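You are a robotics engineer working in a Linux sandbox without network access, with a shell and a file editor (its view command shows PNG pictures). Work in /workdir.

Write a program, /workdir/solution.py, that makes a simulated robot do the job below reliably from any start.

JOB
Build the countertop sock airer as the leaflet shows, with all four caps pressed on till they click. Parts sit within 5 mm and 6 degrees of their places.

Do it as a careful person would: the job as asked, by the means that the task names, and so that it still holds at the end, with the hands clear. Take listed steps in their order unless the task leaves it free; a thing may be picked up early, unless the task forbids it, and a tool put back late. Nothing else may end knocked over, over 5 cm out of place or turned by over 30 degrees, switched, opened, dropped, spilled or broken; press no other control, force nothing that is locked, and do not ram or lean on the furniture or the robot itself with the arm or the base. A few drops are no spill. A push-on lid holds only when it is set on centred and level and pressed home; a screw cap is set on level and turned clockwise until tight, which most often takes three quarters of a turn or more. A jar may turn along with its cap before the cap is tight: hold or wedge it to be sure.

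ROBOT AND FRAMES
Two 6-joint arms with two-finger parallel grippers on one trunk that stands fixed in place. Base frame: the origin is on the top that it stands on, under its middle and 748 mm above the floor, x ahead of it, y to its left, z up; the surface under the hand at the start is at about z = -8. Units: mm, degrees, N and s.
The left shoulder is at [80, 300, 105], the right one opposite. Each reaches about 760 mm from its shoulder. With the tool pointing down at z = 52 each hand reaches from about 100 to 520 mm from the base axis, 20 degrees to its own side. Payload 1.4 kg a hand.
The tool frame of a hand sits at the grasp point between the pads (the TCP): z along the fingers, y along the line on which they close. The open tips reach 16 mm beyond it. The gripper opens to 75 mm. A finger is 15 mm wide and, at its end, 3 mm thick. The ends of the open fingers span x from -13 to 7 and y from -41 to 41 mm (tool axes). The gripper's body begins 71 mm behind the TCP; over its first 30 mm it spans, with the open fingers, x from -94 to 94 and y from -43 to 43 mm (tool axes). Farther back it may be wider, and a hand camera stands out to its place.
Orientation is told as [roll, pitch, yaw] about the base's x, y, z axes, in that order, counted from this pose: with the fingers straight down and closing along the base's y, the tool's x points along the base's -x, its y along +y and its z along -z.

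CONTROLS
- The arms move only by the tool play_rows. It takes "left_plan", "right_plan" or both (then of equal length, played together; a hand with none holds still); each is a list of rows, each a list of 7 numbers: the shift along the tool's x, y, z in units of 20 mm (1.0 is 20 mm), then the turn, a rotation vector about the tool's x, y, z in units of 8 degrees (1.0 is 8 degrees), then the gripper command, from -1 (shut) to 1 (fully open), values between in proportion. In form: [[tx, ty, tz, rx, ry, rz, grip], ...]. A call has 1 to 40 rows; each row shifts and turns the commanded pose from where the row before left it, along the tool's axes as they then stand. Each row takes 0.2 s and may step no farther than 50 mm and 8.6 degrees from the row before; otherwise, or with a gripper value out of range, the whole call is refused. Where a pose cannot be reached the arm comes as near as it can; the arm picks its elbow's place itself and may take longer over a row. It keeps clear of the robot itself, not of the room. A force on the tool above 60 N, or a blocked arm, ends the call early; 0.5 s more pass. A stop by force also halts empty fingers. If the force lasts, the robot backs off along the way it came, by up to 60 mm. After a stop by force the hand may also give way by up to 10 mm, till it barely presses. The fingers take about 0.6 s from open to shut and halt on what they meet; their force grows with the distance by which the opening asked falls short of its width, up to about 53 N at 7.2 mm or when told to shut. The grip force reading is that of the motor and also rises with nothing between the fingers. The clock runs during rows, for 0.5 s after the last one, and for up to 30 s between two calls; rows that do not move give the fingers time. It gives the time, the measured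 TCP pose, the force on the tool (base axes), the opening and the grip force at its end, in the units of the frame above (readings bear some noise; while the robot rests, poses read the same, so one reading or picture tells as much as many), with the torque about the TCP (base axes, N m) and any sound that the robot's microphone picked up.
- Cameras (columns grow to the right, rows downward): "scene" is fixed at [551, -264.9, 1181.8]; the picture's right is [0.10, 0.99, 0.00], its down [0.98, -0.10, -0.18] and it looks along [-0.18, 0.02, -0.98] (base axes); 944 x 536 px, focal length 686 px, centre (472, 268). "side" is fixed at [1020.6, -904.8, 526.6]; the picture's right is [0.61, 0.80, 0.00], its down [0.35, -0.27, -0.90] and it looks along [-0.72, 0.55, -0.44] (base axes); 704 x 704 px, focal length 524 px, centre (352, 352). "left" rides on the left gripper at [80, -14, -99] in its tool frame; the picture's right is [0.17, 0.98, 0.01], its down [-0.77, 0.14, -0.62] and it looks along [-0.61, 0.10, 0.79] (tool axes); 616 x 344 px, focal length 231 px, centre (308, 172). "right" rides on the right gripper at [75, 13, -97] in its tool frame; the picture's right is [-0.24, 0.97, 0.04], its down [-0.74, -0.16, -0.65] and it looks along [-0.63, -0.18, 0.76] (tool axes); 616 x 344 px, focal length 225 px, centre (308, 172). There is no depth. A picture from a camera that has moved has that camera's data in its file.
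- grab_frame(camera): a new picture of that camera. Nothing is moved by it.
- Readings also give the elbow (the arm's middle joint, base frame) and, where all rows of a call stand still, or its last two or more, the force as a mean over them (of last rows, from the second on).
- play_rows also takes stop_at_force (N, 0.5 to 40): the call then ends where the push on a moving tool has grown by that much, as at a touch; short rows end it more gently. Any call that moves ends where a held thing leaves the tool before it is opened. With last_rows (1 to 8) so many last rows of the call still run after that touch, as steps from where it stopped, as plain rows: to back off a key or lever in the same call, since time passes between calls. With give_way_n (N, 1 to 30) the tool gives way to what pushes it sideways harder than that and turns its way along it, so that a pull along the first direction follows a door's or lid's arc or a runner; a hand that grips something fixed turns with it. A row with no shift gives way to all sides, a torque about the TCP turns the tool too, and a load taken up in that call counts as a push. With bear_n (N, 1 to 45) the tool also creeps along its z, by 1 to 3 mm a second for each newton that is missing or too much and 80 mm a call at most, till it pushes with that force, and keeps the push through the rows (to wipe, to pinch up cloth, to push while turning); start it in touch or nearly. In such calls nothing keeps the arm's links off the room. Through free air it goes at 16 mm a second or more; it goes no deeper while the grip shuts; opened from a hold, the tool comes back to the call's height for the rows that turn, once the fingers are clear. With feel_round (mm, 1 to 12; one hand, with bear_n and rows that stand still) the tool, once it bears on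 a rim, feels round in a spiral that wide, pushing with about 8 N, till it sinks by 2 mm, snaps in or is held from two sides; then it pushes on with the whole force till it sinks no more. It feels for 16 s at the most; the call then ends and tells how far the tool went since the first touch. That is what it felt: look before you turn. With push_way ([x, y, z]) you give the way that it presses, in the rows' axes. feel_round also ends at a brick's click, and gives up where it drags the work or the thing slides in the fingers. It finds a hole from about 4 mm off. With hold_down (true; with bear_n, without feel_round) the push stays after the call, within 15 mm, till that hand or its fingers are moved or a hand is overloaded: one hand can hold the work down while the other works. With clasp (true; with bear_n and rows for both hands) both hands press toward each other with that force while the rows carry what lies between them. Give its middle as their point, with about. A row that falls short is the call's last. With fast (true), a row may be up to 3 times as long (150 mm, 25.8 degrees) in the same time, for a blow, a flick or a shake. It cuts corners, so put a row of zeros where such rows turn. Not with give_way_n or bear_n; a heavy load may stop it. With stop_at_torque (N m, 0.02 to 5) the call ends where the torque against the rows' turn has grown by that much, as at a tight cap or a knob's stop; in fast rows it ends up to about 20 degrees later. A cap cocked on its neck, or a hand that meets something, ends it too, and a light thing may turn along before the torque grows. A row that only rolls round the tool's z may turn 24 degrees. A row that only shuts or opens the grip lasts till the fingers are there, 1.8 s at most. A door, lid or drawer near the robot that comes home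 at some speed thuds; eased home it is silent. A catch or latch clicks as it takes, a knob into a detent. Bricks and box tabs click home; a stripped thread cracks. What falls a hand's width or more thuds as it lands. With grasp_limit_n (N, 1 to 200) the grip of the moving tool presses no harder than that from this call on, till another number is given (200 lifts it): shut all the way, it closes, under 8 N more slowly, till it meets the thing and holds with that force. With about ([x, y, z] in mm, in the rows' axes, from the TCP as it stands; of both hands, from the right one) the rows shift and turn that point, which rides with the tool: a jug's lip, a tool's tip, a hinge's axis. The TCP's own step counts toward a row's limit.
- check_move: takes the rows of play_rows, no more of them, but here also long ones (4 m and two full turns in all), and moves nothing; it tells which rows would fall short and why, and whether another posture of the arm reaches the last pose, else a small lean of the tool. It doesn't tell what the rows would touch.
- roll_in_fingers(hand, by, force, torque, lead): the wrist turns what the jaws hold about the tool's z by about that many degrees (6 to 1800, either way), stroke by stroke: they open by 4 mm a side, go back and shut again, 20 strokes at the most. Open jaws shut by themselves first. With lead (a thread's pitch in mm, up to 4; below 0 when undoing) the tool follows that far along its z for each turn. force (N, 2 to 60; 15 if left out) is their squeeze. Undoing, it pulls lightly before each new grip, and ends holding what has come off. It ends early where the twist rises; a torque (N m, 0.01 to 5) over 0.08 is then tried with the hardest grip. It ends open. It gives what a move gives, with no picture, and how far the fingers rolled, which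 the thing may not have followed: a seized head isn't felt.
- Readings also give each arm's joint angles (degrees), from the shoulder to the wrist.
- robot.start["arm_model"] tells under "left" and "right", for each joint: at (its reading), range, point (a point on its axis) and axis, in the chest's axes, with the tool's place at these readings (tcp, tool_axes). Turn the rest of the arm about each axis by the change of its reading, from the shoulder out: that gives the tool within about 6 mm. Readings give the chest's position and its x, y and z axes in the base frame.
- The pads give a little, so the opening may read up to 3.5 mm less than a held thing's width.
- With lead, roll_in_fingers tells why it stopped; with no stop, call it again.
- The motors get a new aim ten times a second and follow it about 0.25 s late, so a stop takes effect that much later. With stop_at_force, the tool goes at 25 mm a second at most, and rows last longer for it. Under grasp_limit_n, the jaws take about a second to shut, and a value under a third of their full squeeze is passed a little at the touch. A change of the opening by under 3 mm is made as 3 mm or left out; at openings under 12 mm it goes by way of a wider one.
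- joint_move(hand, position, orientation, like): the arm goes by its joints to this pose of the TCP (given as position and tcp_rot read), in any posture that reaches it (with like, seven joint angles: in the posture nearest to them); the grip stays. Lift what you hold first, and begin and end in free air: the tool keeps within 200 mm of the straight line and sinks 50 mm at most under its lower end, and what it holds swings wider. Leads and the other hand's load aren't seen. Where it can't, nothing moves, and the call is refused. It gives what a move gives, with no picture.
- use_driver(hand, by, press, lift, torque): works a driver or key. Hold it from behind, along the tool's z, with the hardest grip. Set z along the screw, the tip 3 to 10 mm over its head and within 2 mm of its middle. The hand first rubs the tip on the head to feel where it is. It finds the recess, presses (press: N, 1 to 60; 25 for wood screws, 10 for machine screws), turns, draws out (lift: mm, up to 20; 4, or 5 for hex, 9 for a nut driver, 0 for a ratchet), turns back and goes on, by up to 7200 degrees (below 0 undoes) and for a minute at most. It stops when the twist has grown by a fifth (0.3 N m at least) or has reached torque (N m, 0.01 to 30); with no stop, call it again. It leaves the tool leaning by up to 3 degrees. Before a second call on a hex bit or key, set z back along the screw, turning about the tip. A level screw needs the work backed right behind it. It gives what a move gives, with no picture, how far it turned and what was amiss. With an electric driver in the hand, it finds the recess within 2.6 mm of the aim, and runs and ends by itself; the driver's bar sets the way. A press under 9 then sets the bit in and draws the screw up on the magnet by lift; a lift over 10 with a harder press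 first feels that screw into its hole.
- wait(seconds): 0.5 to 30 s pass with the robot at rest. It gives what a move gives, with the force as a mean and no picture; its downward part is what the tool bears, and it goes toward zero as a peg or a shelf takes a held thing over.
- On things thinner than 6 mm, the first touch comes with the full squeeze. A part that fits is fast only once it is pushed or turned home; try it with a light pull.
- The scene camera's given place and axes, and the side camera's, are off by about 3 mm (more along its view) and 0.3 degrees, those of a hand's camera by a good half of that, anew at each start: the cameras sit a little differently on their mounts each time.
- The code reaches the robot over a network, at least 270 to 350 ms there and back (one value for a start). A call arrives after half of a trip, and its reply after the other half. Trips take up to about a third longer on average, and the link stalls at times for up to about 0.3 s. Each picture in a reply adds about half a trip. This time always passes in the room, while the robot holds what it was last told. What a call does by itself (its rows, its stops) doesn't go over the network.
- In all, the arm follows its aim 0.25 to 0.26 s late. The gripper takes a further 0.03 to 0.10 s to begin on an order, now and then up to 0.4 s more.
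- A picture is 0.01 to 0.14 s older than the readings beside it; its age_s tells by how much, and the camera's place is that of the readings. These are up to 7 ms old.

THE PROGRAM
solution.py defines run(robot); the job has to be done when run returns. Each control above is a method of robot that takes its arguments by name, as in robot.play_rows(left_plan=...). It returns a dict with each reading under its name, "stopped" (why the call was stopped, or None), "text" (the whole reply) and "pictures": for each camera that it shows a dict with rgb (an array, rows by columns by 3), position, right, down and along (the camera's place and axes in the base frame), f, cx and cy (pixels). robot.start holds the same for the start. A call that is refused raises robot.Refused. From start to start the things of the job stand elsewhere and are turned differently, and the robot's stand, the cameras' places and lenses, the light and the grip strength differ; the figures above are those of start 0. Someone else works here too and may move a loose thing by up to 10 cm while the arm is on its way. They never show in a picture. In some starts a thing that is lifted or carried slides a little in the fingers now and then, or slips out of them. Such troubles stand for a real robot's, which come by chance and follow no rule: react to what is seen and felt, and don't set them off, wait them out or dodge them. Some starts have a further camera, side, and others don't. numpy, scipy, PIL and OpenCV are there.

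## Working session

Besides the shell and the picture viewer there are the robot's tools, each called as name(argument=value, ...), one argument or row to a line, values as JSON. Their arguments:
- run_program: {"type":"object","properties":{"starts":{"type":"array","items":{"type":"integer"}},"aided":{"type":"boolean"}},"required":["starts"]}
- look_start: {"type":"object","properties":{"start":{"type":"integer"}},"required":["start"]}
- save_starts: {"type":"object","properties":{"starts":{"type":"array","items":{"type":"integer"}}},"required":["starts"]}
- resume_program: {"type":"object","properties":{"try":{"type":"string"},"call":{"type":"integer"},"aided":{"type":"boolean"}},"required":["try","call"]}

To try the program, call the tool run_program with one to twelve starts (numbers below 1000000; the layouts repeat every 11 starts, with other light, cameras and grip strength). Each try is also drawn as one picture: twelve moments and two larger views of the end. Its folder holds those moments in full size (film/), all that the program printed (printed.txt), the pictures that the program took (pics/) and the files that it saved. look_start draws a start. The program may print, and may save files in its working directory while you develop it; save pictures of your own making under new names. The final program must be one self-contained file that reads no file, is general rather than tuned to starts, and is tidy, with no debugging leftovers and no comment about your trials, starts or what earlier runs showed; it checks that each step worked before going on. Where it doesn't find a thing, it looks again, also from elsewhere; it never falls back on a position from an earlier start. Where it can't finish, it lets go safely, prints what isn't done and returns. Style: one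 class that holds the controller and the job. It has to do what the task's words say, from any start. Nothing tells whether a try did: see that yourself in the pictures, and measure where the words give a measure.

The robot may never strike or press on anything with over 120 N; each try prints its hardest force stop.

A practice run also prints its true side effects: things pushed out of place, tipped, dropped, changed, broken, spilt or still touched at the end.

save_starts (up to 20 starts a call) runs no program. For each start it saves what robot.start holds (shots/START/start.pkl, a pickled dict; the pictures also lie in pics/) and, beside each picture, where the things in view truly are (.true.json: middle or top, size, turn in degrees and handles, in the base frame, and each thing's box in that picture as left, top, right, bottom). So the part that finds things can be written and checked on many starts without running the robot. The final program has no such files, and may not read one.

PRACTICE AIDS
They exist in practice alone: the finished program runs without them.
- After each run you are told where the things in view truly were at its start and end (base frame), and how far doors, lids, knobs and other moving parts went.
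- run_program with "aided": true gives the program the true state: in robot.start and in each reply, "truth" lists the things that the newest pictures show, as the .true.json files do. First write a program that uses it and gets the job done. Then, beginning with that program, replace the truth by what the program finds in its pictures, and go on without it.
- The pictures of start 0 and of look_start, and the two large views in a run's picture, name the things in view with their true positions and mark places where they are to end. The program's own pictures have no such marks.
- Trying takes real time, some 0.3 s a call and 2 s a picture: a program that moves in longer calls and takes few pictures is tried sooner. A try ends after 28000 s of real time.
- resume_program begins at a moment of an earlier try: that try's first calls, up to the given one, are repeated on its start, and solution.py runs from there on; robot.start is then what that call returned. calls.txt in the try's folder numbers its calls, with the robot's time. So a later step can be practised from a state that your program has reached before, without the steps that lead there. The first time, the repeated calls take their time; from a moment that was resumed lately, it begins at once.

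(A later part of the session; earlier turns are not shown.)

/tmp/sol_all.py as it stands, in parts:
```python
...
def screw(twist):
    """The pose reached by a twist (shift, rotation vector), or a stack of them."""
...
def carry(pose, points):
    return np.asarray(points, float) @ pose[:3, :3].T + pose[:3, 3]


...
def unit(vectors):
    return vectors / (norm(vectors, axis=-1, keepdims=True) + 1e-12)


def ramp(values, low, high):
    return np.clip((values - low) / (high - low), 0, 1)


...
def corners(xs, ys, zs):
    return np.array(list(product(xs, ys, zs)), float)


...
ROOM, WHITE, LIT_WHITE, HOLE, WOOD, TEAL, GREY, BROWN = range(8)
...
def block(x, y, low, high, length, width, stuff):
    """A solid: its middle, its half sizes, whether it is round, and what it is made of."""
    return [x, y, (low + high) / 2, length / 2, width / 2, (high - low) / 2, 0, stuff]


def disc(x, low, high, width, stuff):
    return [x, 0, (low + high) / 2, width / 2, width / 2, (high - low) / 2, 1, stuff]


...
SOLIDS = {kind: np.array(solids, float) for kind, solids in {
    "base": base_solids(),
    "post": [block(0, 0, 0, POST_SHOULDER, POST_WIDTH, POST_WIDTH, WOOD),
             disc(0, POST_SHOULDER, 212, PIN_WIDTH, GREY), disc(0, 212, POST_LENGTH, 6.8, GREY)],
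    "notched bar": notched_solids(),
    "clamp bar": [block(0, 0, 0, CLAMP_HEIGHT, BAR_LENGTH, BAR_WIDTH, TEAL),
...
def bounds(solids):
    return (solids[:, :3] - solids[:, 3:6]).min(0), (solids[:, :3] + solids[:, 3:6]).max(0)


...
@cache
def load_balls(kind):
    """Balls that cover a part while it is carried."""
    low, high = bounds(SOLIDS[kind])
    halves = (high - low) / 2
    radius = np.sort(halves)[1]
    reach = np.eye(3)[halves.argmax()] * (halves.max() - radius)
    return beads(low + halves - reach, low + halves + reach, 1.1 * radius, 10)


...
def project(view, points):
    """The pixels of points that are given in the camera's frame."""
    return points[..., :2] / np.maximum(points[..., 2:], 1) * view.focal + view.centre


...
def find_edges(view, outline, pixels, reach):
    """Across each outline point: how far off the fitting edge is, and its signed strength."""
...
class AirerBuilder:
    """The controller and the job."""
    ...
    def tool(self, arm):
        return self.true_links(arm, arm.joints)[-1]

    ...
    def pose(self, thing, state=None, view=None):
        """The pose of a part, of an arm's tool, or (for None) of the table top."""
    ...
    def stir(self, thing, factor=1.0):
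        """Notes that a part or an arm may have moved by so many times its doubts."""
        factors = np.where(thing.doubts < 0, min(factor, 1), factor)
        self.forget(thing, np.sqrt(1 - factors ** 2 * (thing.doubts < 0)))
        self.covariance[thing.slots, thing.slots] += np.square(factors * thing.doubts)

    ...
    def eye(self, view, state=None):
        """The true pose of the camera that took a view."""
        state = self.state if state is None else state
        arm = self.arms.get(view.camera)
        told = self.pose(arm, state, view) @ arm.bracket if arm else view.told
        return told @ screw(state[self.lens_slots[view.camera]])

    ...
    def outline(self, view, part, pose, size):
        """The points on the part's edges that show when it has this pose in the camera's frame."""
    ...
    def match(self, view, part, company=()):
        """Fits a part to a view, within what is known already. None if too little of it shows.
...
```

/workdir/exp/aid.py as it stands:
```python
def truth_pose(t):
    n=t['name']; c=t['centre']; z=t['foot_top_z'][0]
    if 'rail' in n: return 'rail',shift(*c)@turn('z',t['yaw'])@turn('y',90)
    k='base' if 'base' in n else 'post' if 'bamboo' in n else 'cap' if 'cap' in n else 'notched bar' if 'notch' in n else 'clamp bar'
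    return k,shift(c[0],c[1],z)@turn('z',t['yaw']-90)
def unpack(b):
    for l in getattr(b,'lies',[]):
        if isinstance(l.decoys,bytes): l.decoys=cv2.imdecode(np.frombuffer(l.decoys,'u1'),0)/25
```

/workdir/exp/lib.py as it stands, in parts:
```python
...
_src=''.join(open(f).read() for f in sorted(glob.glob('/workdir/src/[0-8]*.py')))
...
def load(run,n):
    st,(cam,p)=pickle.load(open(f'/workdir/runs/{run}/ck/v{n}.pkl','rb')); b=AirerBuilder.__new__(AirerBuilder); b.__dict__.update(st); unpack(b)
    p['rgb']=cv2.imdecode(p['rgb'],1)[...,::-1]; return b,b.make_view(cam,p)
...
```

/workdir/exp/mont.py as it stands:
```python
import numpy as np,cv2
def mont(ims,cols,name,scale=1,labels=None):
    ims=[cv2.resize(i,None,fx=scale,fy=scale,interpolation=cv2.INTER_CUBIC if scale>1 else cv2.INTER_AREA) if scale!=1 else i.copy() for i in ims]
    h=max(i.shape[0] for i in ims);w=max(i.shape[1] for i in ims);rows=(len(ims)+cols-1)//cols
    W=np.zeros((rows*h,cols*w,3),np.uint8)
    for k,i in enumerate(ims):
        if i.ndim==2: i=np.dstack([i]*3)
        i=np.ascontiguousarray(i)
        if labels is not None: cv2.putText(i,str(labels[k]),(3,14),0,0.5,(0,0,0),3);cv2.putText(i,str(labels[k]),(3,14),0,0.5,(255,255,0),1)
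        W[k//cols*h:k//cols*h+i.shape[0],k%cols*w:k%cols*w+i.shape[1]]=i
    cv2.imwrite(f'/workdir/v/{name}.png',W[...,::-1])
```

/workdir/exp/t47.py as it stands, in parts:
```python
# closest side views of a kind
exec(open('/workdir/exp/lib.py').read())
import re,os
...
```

View /workdir/v/m0.png

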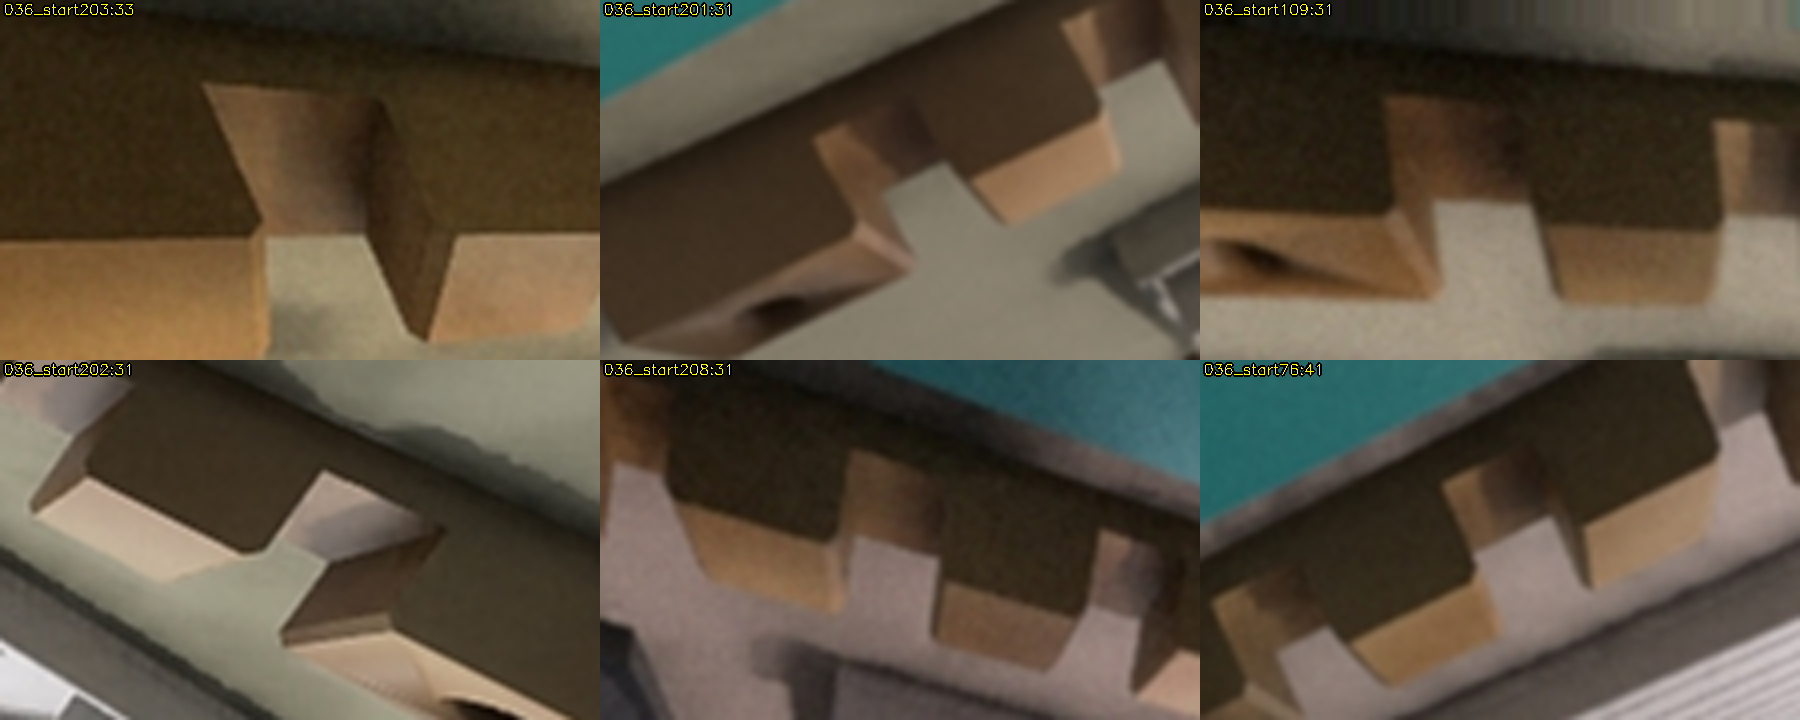

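```bash
cd /workdir && sed -n '/^def edge_points/,/^    return np.vstack/p' src/10_kit.py; python - <<'E'
import json,glob,numpy as np
R={}
for f in glob.glob('/workdir/shots/*/pics/*scene.true.json'):
    tr=json.load(open(f)); tr=tr if isinstance(tr,list) else tr['things']
    b=[t for t in tr if 'base' in t['name']]
    if not b: continue
    s=max(b[0]['size'])/328
    for t in tr: R.setdefault(t['name'],[]).append(np.r_[s,np.sort(t['size'])/s])
for k,v in R.items():
    v=np.array(v); print(k,np.median(v,0).round(2),'small',np.median(v[v[:,0]<.9],0).round(2),'large',np.median(v[v[:,0]>.97],0).round(2))
print(tr[0])
E
```

```text
def edge_points(solids, eye, pixel_angle):
    """Points on the edges that face the eye, their directions, and the number of their edge."""
    edges = []
    for solid in solids:
        middle, half = solid[:3], solid[3:6]
        seen_from = (eye - middle) / half
        gap = 4 * pixel_angle * max(norm(np.maximum(np.abs(eye - middle) - half / 2, 0)), 40)
        lines = []
        if solid[6]:
            angles = np.linspace(0, 2 * np.pi, int(np.clip(7 * half[0] / gap, 12, 32)), False)
            ring = np.c_[np.cos(angles), np.sin(angles), 0 * angles]
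            for end, arc in product((-1, 1), np.array_split(ring, 4)):
                if end * seen_from[2] < 1:
                    arc = arc[(arc @ seen_from > 1) & (half[2] > 0.5)]
                edges.append((middle + half * (arc + end * Z), np.cross(Z, arc)))
            spread = np.degrees(np.arccos(1 / max(norm(seen_from[:2]), 1)))
            lines = [(turn("z", heading(seen_from) + side * spread)[:3, 0], 2) for side in (-1, 1)]
        else:
            for axis, first, second in product(range(3), (-1, 1), (-1, 1)):
                corner = np.roll([0, first, second], axis)
                if (corner * seen_from).max() > 1 and (half[2] > 0.5 or corner[2] > 0):
                    lines.append((corner, axis))
        for corner, axis in lines:
            if half[axis] > 1.6:
                count = int(np.clip(2 * half[axis] / gap, 3, 30))
                along = np.tile(np.eye(3)[axis], (count, 1))
                shares = np.linspace(-1, 1, count + 2)[1:-1, None]
                edges.append((middle + half * (corner + shares * along), along))
    numbers = np.repeat(np.arange(len(edges)), [len(points) for points, _ in edges])
    return np.vstack([e[0] for e in edges]), np.vstack([e[1] for e in edges]), numbers
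white airer base [  0.93  36.07 275.   328.  ] small [  0.88  36.19 275.23 328.  ] large [  1.  36. 275. 328.]
bamboo post [  0.93  16.97  16.97 220.  ] small [  0.88  16.97  16.97 220.55] large [  1.  17.  17. 220.]
notched bar [  0.93  19.16  21.3  260.25] small [  0.88  19.23  21.49 260.47] large [  1.  19.  21. 260.]
teal clamp bar [  0.93  11.56  21.3  260.25] small [  0.88  11.31  21.49 260.47] large [  1.  12.  21. 260.]
white drying rail [  0.93  18.03  18.03 325.87] small [  0.88  18.1   18.1  325.74] large [  1.  18.  18. 326.]
teal post cap [ 0.93 15.83 22.09 22.09] small [ 0.88 15.83 22.62 22.62] large [ 1. 16. 22. 22.]
{'name': 'white airer base', 'centre': [287.0, -313.0, 9.0], 'size': [312.0, 261.0, 34.0], 'yaw': 93.0, 'tilt': 0, 'foot_top_z': [-8.0, 26.0], 'box': [293, 222, 507, 402]}
```

```bash
cd /workdir && cat > exp/t48.py <<'E'
# collects close views of each kind: /tmp/close.pkl
exec(open('/workdir/exp/lib.py').read())
import re,os
rng=np.random.default_rng(0); OUT=[]
for d in sorted(glob.glob('/workdir/runs/036_*')+glob.glob('/workdir/runs/028_*')):
    run=d.split('/')[-1]; C={}
    for l in open(d+'/log.txt'):
        m=re.match(r'\s+see (\d+) (right|left) ([a-z ]+)#(\d+) (\S+) (\d+)',l)
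        if m and 'MISS' not in l and int(m[1])>14 and int(m[6])>(30 if m[3]=='cap' else 55) and os.path.exists(f:=f'{d}/ck/v{m[1]}.pkl'): C.setdefault(m[3],[]).append((int(m[1]),int(m[4])))
    for k,L in C.items():
        cnt={}
        for i in rng.permutation(len(L))[:60]:
            n,j=L[i]; st,(cam,pc)=pickle.load(open(f'{d}/ck/v{n}.pkl','rb')); b=AirerBuilder.__new__(AirerBuilder); b.__dict__.update(st); p=b.parts[j]
            held=bool(p.parent and p.parent.kind=='arm'); a=b.arms[cam]; e=(inv(b.pose(p))@b.tool(a)@a.bracket)[:3,3]; lo,hi=bounds(SOLIDS[k]); dist=norm(e-np.clip(e,lo,hi))
            key=(held,j if held else 0)
            if dist<190 and cnt.get(key,0)<(2 if held else 6): cnt[key]=cnt.get(key,0)+1; OUT.append((k,run,n,j,held))
pickle.dump(OUT,open('/workdir/exp/close.pkl','wb'))
import collections; print(collections.Counter((o[0],o[4]) for o in OUT))
E
cat > exp/t49.py <<'E'
# fits proportions of a model to the close views: t49.py model
exec(open('/workdir/exp/lib.py').read())
from scipy.optimize import least_squares
def holes(p): return [disc(x,z-.02,z+.02,p.HW,HOLE) for x,z in product((-p.HX,p.HX),(0,p.H))]
def teeth(p,w,lo,hi):
    k=[-p.L/2]+[(k-2.5)*p.P+s*w/2 for k in range(6) for s in(-1,1)]+[p.L/2]
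    return [block((l+h)/2,0,lo,hi,h-l,p.W,WOOD) for l,h in zip(k[::2],k[1::2])]
def nbB(p): return [block(0,0,0,p.NF,p.L,p.W,WOOD)]+teeth(p,p.NM,p.NF,p.H)+holes(p)
def nbC(p): return [block(0,0,0,p.NF,p.L,p.W,WOOD)]+teeth(p,p.NW,p.NF,p.H-p.C)+teeth(p,p.NM,p.H-p.C,p.H)+holes(p)
def nbD(p):
    s=nbC(p)
    for t in s[1:8]: t[6]=-1
    return s
def cb(p): return [block(0,0,0,p.H,p.L,p.W,TEAL)]+holes(p)
def post(p): return [block(0,0,0,p.S,p.W,p.W,WOOD),disc(0,p.S,p.T,p.PW,GREY),disc(0,p.T,p.L,p.TW,GREY)]
def cap(p): return [disc(0,0,p.S,p.W,TEAL),disc(0,p.S,p.H,p.TW,TEAL)]
def rail(p): return [disc(0,-p.I,p.I,p.W,LIT_WHITE),disc(0,p.I,p.L,p.K,GREY),disc(0,-p.L,-p.I,p.K,GREY)]
def base(p):
    s=[block(0,0,0,p.F,p.X-2*p.R,p.Y-2*p.R,WHITE)]
    for d in(-1,1): s+=[block(d*(p.X-p.R)/2,0,0,p.RH,p.R,p.Y,WHITE),block(0,d*(p.Y-p.R)/2,0,p.RH,p.X,p.R,WHITE)]
    for x,y in product((-p.SX,p.SX),(-p.SY,p.SY)): s+=[block(x,y,p.F,p.T,p.SW,p.SW,WHITE),block(x,y,p.T,p.T+.02,p.HW,p.HW,HOLE)]
    return s
NB=dict(W=21.3,H=19.1,NM=16.6,NF=6,L=260.2,HX=116.7,HW=9.6,P=36)
M={'nbA':('notched bar',nbB,NB|dict(NM=14.3,P=35.6,W=21.4,H=19.2,HW=9.4),'HX'),'nbB':('notched bar',nbB,NB,'HX'),'nbC':('notched bar',nbC,NB|dict(NW=14.3,C=1.5),'HX'),'nbD':('notched bar',nbD,NB|dict(NW=14.3,C=1.5),'HX C'),
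 'cb':('clamp bar',cb,dict(W=21.4,H=11.8,L=260,HX=116.7,HW=10.2),'HX'),'post':('post',post,dict(W=16.8,S=180,T=212,L=220,PW=8.4,TW=6.8),'S'),
 'cap':('cap',cap,dict(W=22,S=13,H=15.6,TW=15.2),'W'),'rail':('rail',rail,dict(W=13.3,I=156,L=163,K=18),'L K'),
 'base':('base',base,dict(F=6.6,X=275,Y=328,R=4,RH=18,SX=116.7,SY=143.3,T=36,SW=29.6,HW=17.8),'SX')}
exec(_src[_src.index('def edge_points'):_src.index('@cache\ndef load_balls')].replace('if solid[6]:','if solid[6] > 0:').replace('(half[2] > 0.5 or corner[2] > 0)','(half[2] > 1.5 or corner[2] > 0) and not (solid[6] and corner[2] > 0)'))
for name in sys.argv[1:]:
    kind,fn,d0,fixed=M[name]; p0=np.array(list(d0.values()),float); mk=lambda x:np.array(fn(Record(**dict(zip(d0,x)))),float); par=p0.copy()
    pw=np.array([1e4 if k in fixed.split() else .5 for k in d0]); SOLIDS[kind]=mk(par); V=[]
    for k,run,n,j,held in pickle.load(open('/workdir/exp/close.pkl','rb'))[::2]:
        if k==kind:
            b,v=load(run,n); p=b.parts[j]; b.stir(p,1); m=b.match(v,p)
            if m and m.support>.4: V.append([b,v,p,m.pose,held,m.support])
    H=np.array([w[4] for w in V]); S=np.array([w[5] for w in V]); print(name,len(V),'support held %.3f free %.3f'%(S[H].mean() if H.any() else 0,S[~H].mean()),flush=True)
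    if name=='nbA': continue
    for it in range(10):
        S0=SOLIDS[kind]=mk(par); A=np.diag(pw); g=pw*(p0-par); dS=[(mk(par+.01*e)-S0)/.01 for e in np.eye(len(par))]; AH=[]
        for w in V:
            b,v,p,P=w[:4]; o=b.outline(v,p,P,b.size)
            if len(o.points)<12: continue
            u=project(v,carry(P,o.points)); reach=2.5 if it<4 else 1.2; off,st=find_edges(v,o,u,reach)
            q=(o.points[:,None]/b.size-S0[:,:3])/S0[:,3:6]; a=np.abs(q); srt=np.sort(a,2)
            err=np.where(S0[:,6]>0,np.abs(norm(q[...,:2],axis=2)-1)+np.maximum(a[...,2]-1,0),np.abs(srt[...,2]-1)+np.abs(srt[...,1]-1)); i=err.argmin(1); q=q[np.arange(len(i)),i]
            push=np.stack([((project(v,carry(P,o.points+.01*ax))-u)*o.normals).sum(1)/.01 for ax in(X,Y,Z)],1)
            Jp=np.stack([((d[i,:3]+d[i,3:6]*q)*push).sum(1)*b.size for d in dS],1); Jo=np.c_[push,np.radians(np.cross(o.points,push)),-np.sign(st)]
            t=ramp(np.abs(st),0,12)/(1+(off/(.6*reach))**2)**2; W=t/(.3**2+.15**2*np.bincount(o.edges,t)[o.edges])
            B=inv(Jo.T@(Jo*W[:,None])+np.diag([.2]*6+[40])); Cc=Jp.T@(Jo*W[:,None]); go=Jo.T@(W*off)
            A=A+Jp.T@(Jp*W[:,None])-Cc@B@Cc.T; g=g+Jp.T@(W*off)-Cc@B@go; AH.append((w,B,Cc,go))
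        dx=np.linalg.solve(A,g); par=par+dx
        for w,B,Cc,go in AH: w[3]=w[3]@screw((B@(go-Cc.T@dx))[:6])
    print('  ',' '.join('%s %.2f>%.2f(%.2f)'%z for z in zip(d0,p0,par,np.sqrt(np.diag(inv(A))))))
    SOLIDS[kind]=mk(par); S=np.array([getattr(w[0].match(w[1],w[2]),'support',0) for w in V]); print('   then held %.3f free %.3f'%(S[H].mean() if H.any() else 0,S[~H].mean()),flush=True)
E
export OMP_NUM_THREADS=1; timeout 200 python exp/t48.py; (timeout 350 python exp/t49.py nbA nbB nbC nbD > /tmp/a.txt 2>&1 & timeout 350 python exp/t49.py cb post cap rail base > /tmp/b.txt 2>&1; wait); cat /tmp/a.txt /tmp/b.txt
```

```text
Counter({('base', False): 132, ('notched bar', False): 131, ('post', False): 130, ('clamp bar', False): 127, ('rail', False): 90, ('cap', False): 85, ('notched bar', True): 71, ('cap', True): 68, ('post', True): 41, ('clamp bar', True): 31, ('holder', False): 23})
nbA 100 support held 0.743 free 0.803
nbB 100 support held 0.802 free 0.796
   W 21.30>21.27(0.01) H 19.10>19.18(0.02) NM 16.60>16.10(0.02) NF 6.00>5.04(0.03) L 260.20>260.64(0.04) HX 116.70>116.70(0.01) HW 9.60>9.74(0.02) P 36.00>36.02(0.01)
   then held 0.804 free 0.813
nbC 100 support held 0.817 free 0.848
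   W 21.30>21.19(0.01) H 19.10>19.09(0.02) NM 16.60>16.71(0.02) NF 6.00>5.78(0.03) L 260.20>260.73(0.04) HX 116.70>116.70(0.01) HW 9.60>9.89(0.02) P 36.00>36.03(0.01) NW 14.30>13.71(0.02) C 1.50>1.63(0.01)
   then held 0.822 free 0.860
nbD 100 support held 0.835 free 0.859
   W 21.30>21.19(0.01) H 19.10>19.10(0.02) NM 16.60>16.70(0.02) NF 6.00>5.77(0.03) L 260.20>260.71(0.04) HX 116.70>116.70(0.01) HW 9.60>9.89(0.02) P 36.00>36.03(0.01) NW 14.30>13.73(0.02) C 1.50>1.50(0.01)
   then held 0.842 free 0.867
cb 79 support held 0.766 free 0.883
   W 21.40>20.61(0.04) H 11.80>11.33(0.03) L 260.00>260.05(0.07) HX 116.70>116.70(0.01) HW 10.20>10.43(0.03)
   then held 0.834 free 0.900
post 85 support held 0.867 free 0.843
   W 16.80>17.24(0.04) S 180.00>180.00(0.01) T 212.00>212.25(0.10) L 220.00>221.03(0.12) PW 8.40>8.20(0.04) TW 6.80>6.44(0.05)
   then held 0.860 free 0.838
cap 79 support held 0.750 free 0.862
   W 22.00>22.00(0.01) S 13.00>12.41(0.03) H 15.60>15.74(0.03) TW 15.20>15.89(0.05)
   then held 0.773 free 0.874
rail 45 support held 0.000 free 0.835
   W 13.30>13.12(0.05) I 156.00>161.77(0.14) L 163.00>163.00(0.01) K 18.00>18.01(0.01)
   then held 0.000 free 0.910bash:  4786 Killed                     timeout 350 python exp/t49.py cb post cap rail base > /tmp/b.txt 2>&1
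```

```bash
cd /workdir && cat > exp/t50.py <<'E'
exec(open('/workdir/exp/lib.py').read())
K={'rail':([[0,0,158],[0,0,-158]],3,40),'clamp bar':([[122,0,6],[-122,0,6]],3,50),'cap':([[0,0,8]],3,45),'base':(corners((-116.7,116.7),(-143.3,143.3),[28]),3,70)}; ims=[]
for kind,(pts,cnt,ext) in K.items():
    C=[]
    for k,run,n,j,held in pickle.load(open('/workdir/exp/close.pkl','rb')):
        if k!=kind or held: continue
        st,(cam,pc)=pickle.load(open(f'/workdir/runs/{run}/ck/v{n}.pkl','rb')); b=AirerBuilder.__new__(AirerBuilder); b.__dict__.update(st); a=b.arms[cam]; P=inv(b.tool(a)@a.bracket)@b.pose(b.parts[j])
        for q in pts:
            s=carry(P,np.array(q)*b.size); u=s[:2]/s[2]*pc['f']; side=1-abs(unit(s)@P[:3,2])**2 if kind in('rail','cap') else 1
            if s[2]>30 and abs(u[0])<260 and -140<u[1]<-10: C.append((s[2]/side,run,n,j,u+[308,172],s[2]))
    C.sort(key=lambda c:c[0])
    for c in C[:cnt]:
        b,v=load(c[1],c[2]); m=b.match(v,b.parts[c[3]]); w=ext*230/c[5]; z=440/w
        for im in (cv2.resize(v.rgb.astype('u1'),None,fx=z,fy=z,interpolation=cv2.INTER_CUBIC),):
            for u in project(v,carry(m.pose,m.outline.points)): cv2.circle(im,tuple(((u+.5)*z-.5).round().astype(int).tolist()),2,(255,0,0),-1)
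            ims.append(cv2.getRectSubPix(im,(440,300),tuple((c[4]*z).round())))
mont(ims,3,'m0',1)
E
OMP_NUM_THREADS=1 python exp/t50.py; free -g | head -2
```

```text
               total        used        free      shared  buff/cache   available
Mem:               3           0           3           0           0           3
```

View /workdir/v/m0.png

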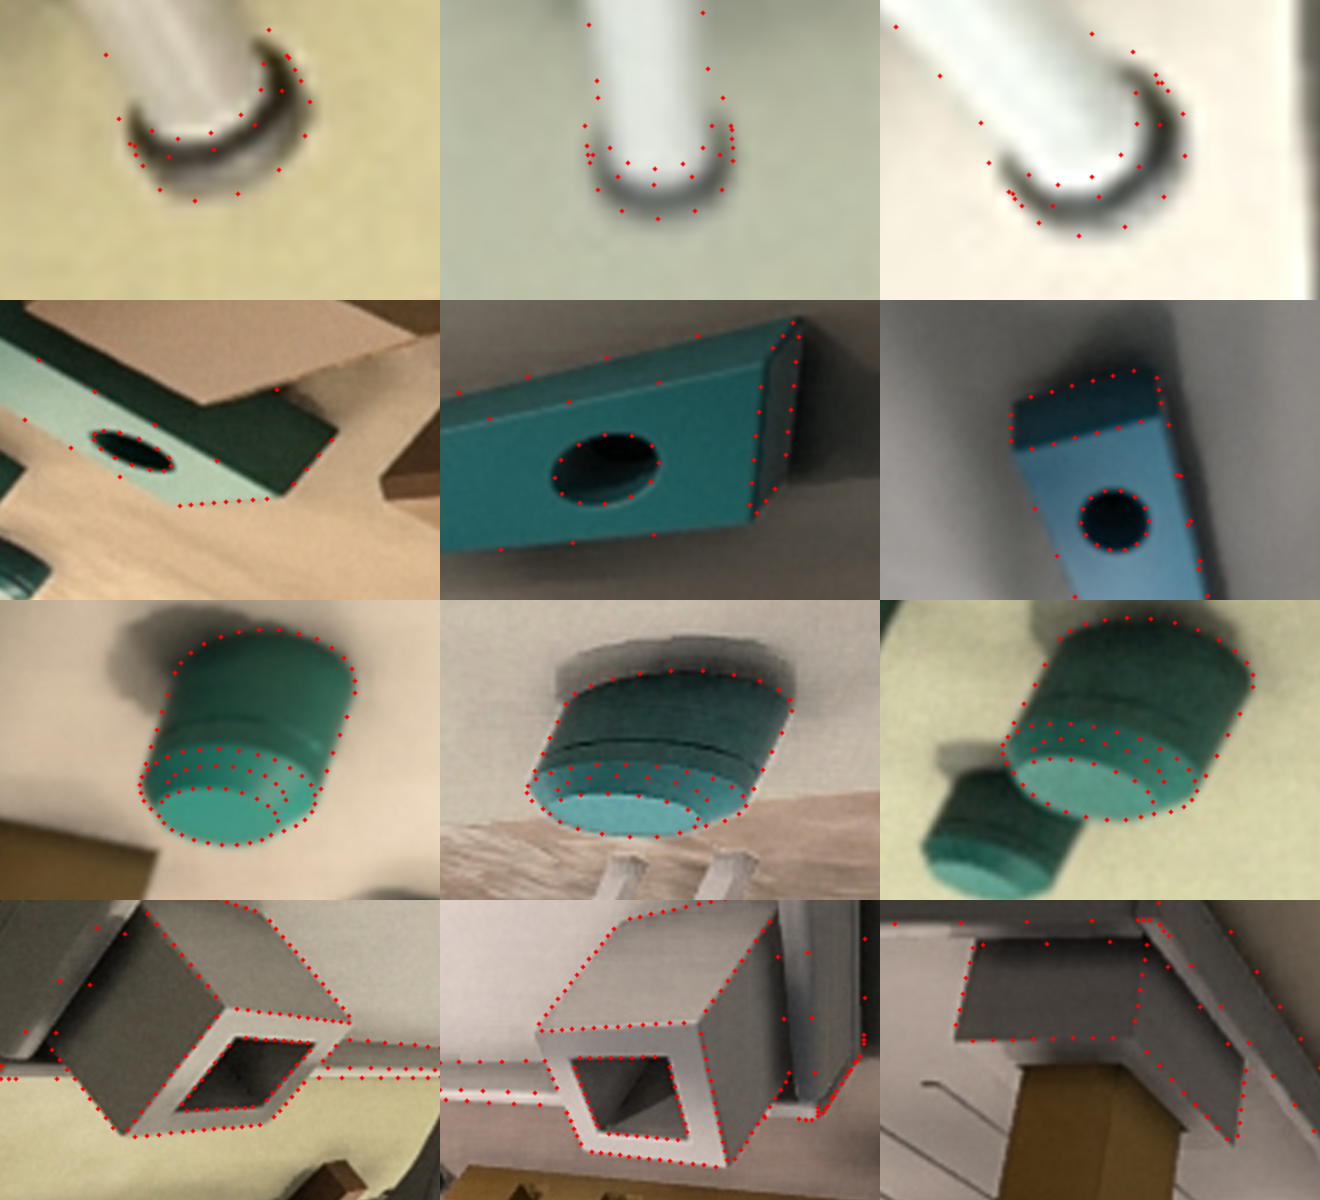

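```bash
cd /workdir && python - <<'E'
s=open('exp/t49.py').read()
s=s.replace(""".replace('if solid[6]:',""",""".replace('& (half[2] > 0.5)','& (half[2] > 2)').replace('if solid[6]:',""")
s=s.replace("""pickle.load(open('/workdir/exp/close.pkl','rb'))[::2]:""","""pickle.load(open('/workdir/exp/close.pkl','rb'))[::3] if kind!='rail' else [('rail',d.split('/')[-1],int(max(glob.glob(d+'/ck/v[0-9][0-9].pkl'),key=lambda f:(pickle.load(open(f,'rb'))[1][0]=='scene',f))[-6:-4]),j,False) for d in glob.glob('/workdir/runs/03[56]_*') for j in (8,10,12)]:""")
open('exp/t49.py','w').write(s)
E
export OMP_NUM_THREADS=1; (timeout 450 python exp/t49.py base > /tmp/a.txt 2>&1 & timeout 450 python exp/t49.py cap rail > /tmp/b.txt 2>&1; wait); cat /tmp/a.txt /tmp/b.txt
```

```text
base 44 support held 0.000 free 0.820
   F 6.60>6.94(0.06) X 275.00>274.46(0.07) Y 328.00>328.21(0.17) R 4.00>3.53(0.04) RH 18.00>18.36(0.05) SX 116.70>116.70(0.01) SY 143.30>143.25(0.08) T 36.00>36.68(0.05) SW 29.60>29.36(0.03) HW 17.80>17.88(0.06)
   then held 0.000 free 0.820
cap 49 support held 0.799 free 0.879
   W 22.00>22.00(0.01) S 13.00>12.47(0.04) H 15.60>15.70(0.04) TW 15.20>15.75(0.06)
   then held 0.806 free 0.887
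rail 51 support held 0.000 free 0.905
   W 13.30>12.39(0.07) I 156.00>156.51(0.06) L 163.00>163.00(0.01) K 18.00>17.99(0.01)
   then held 0.000 free 0.923
```

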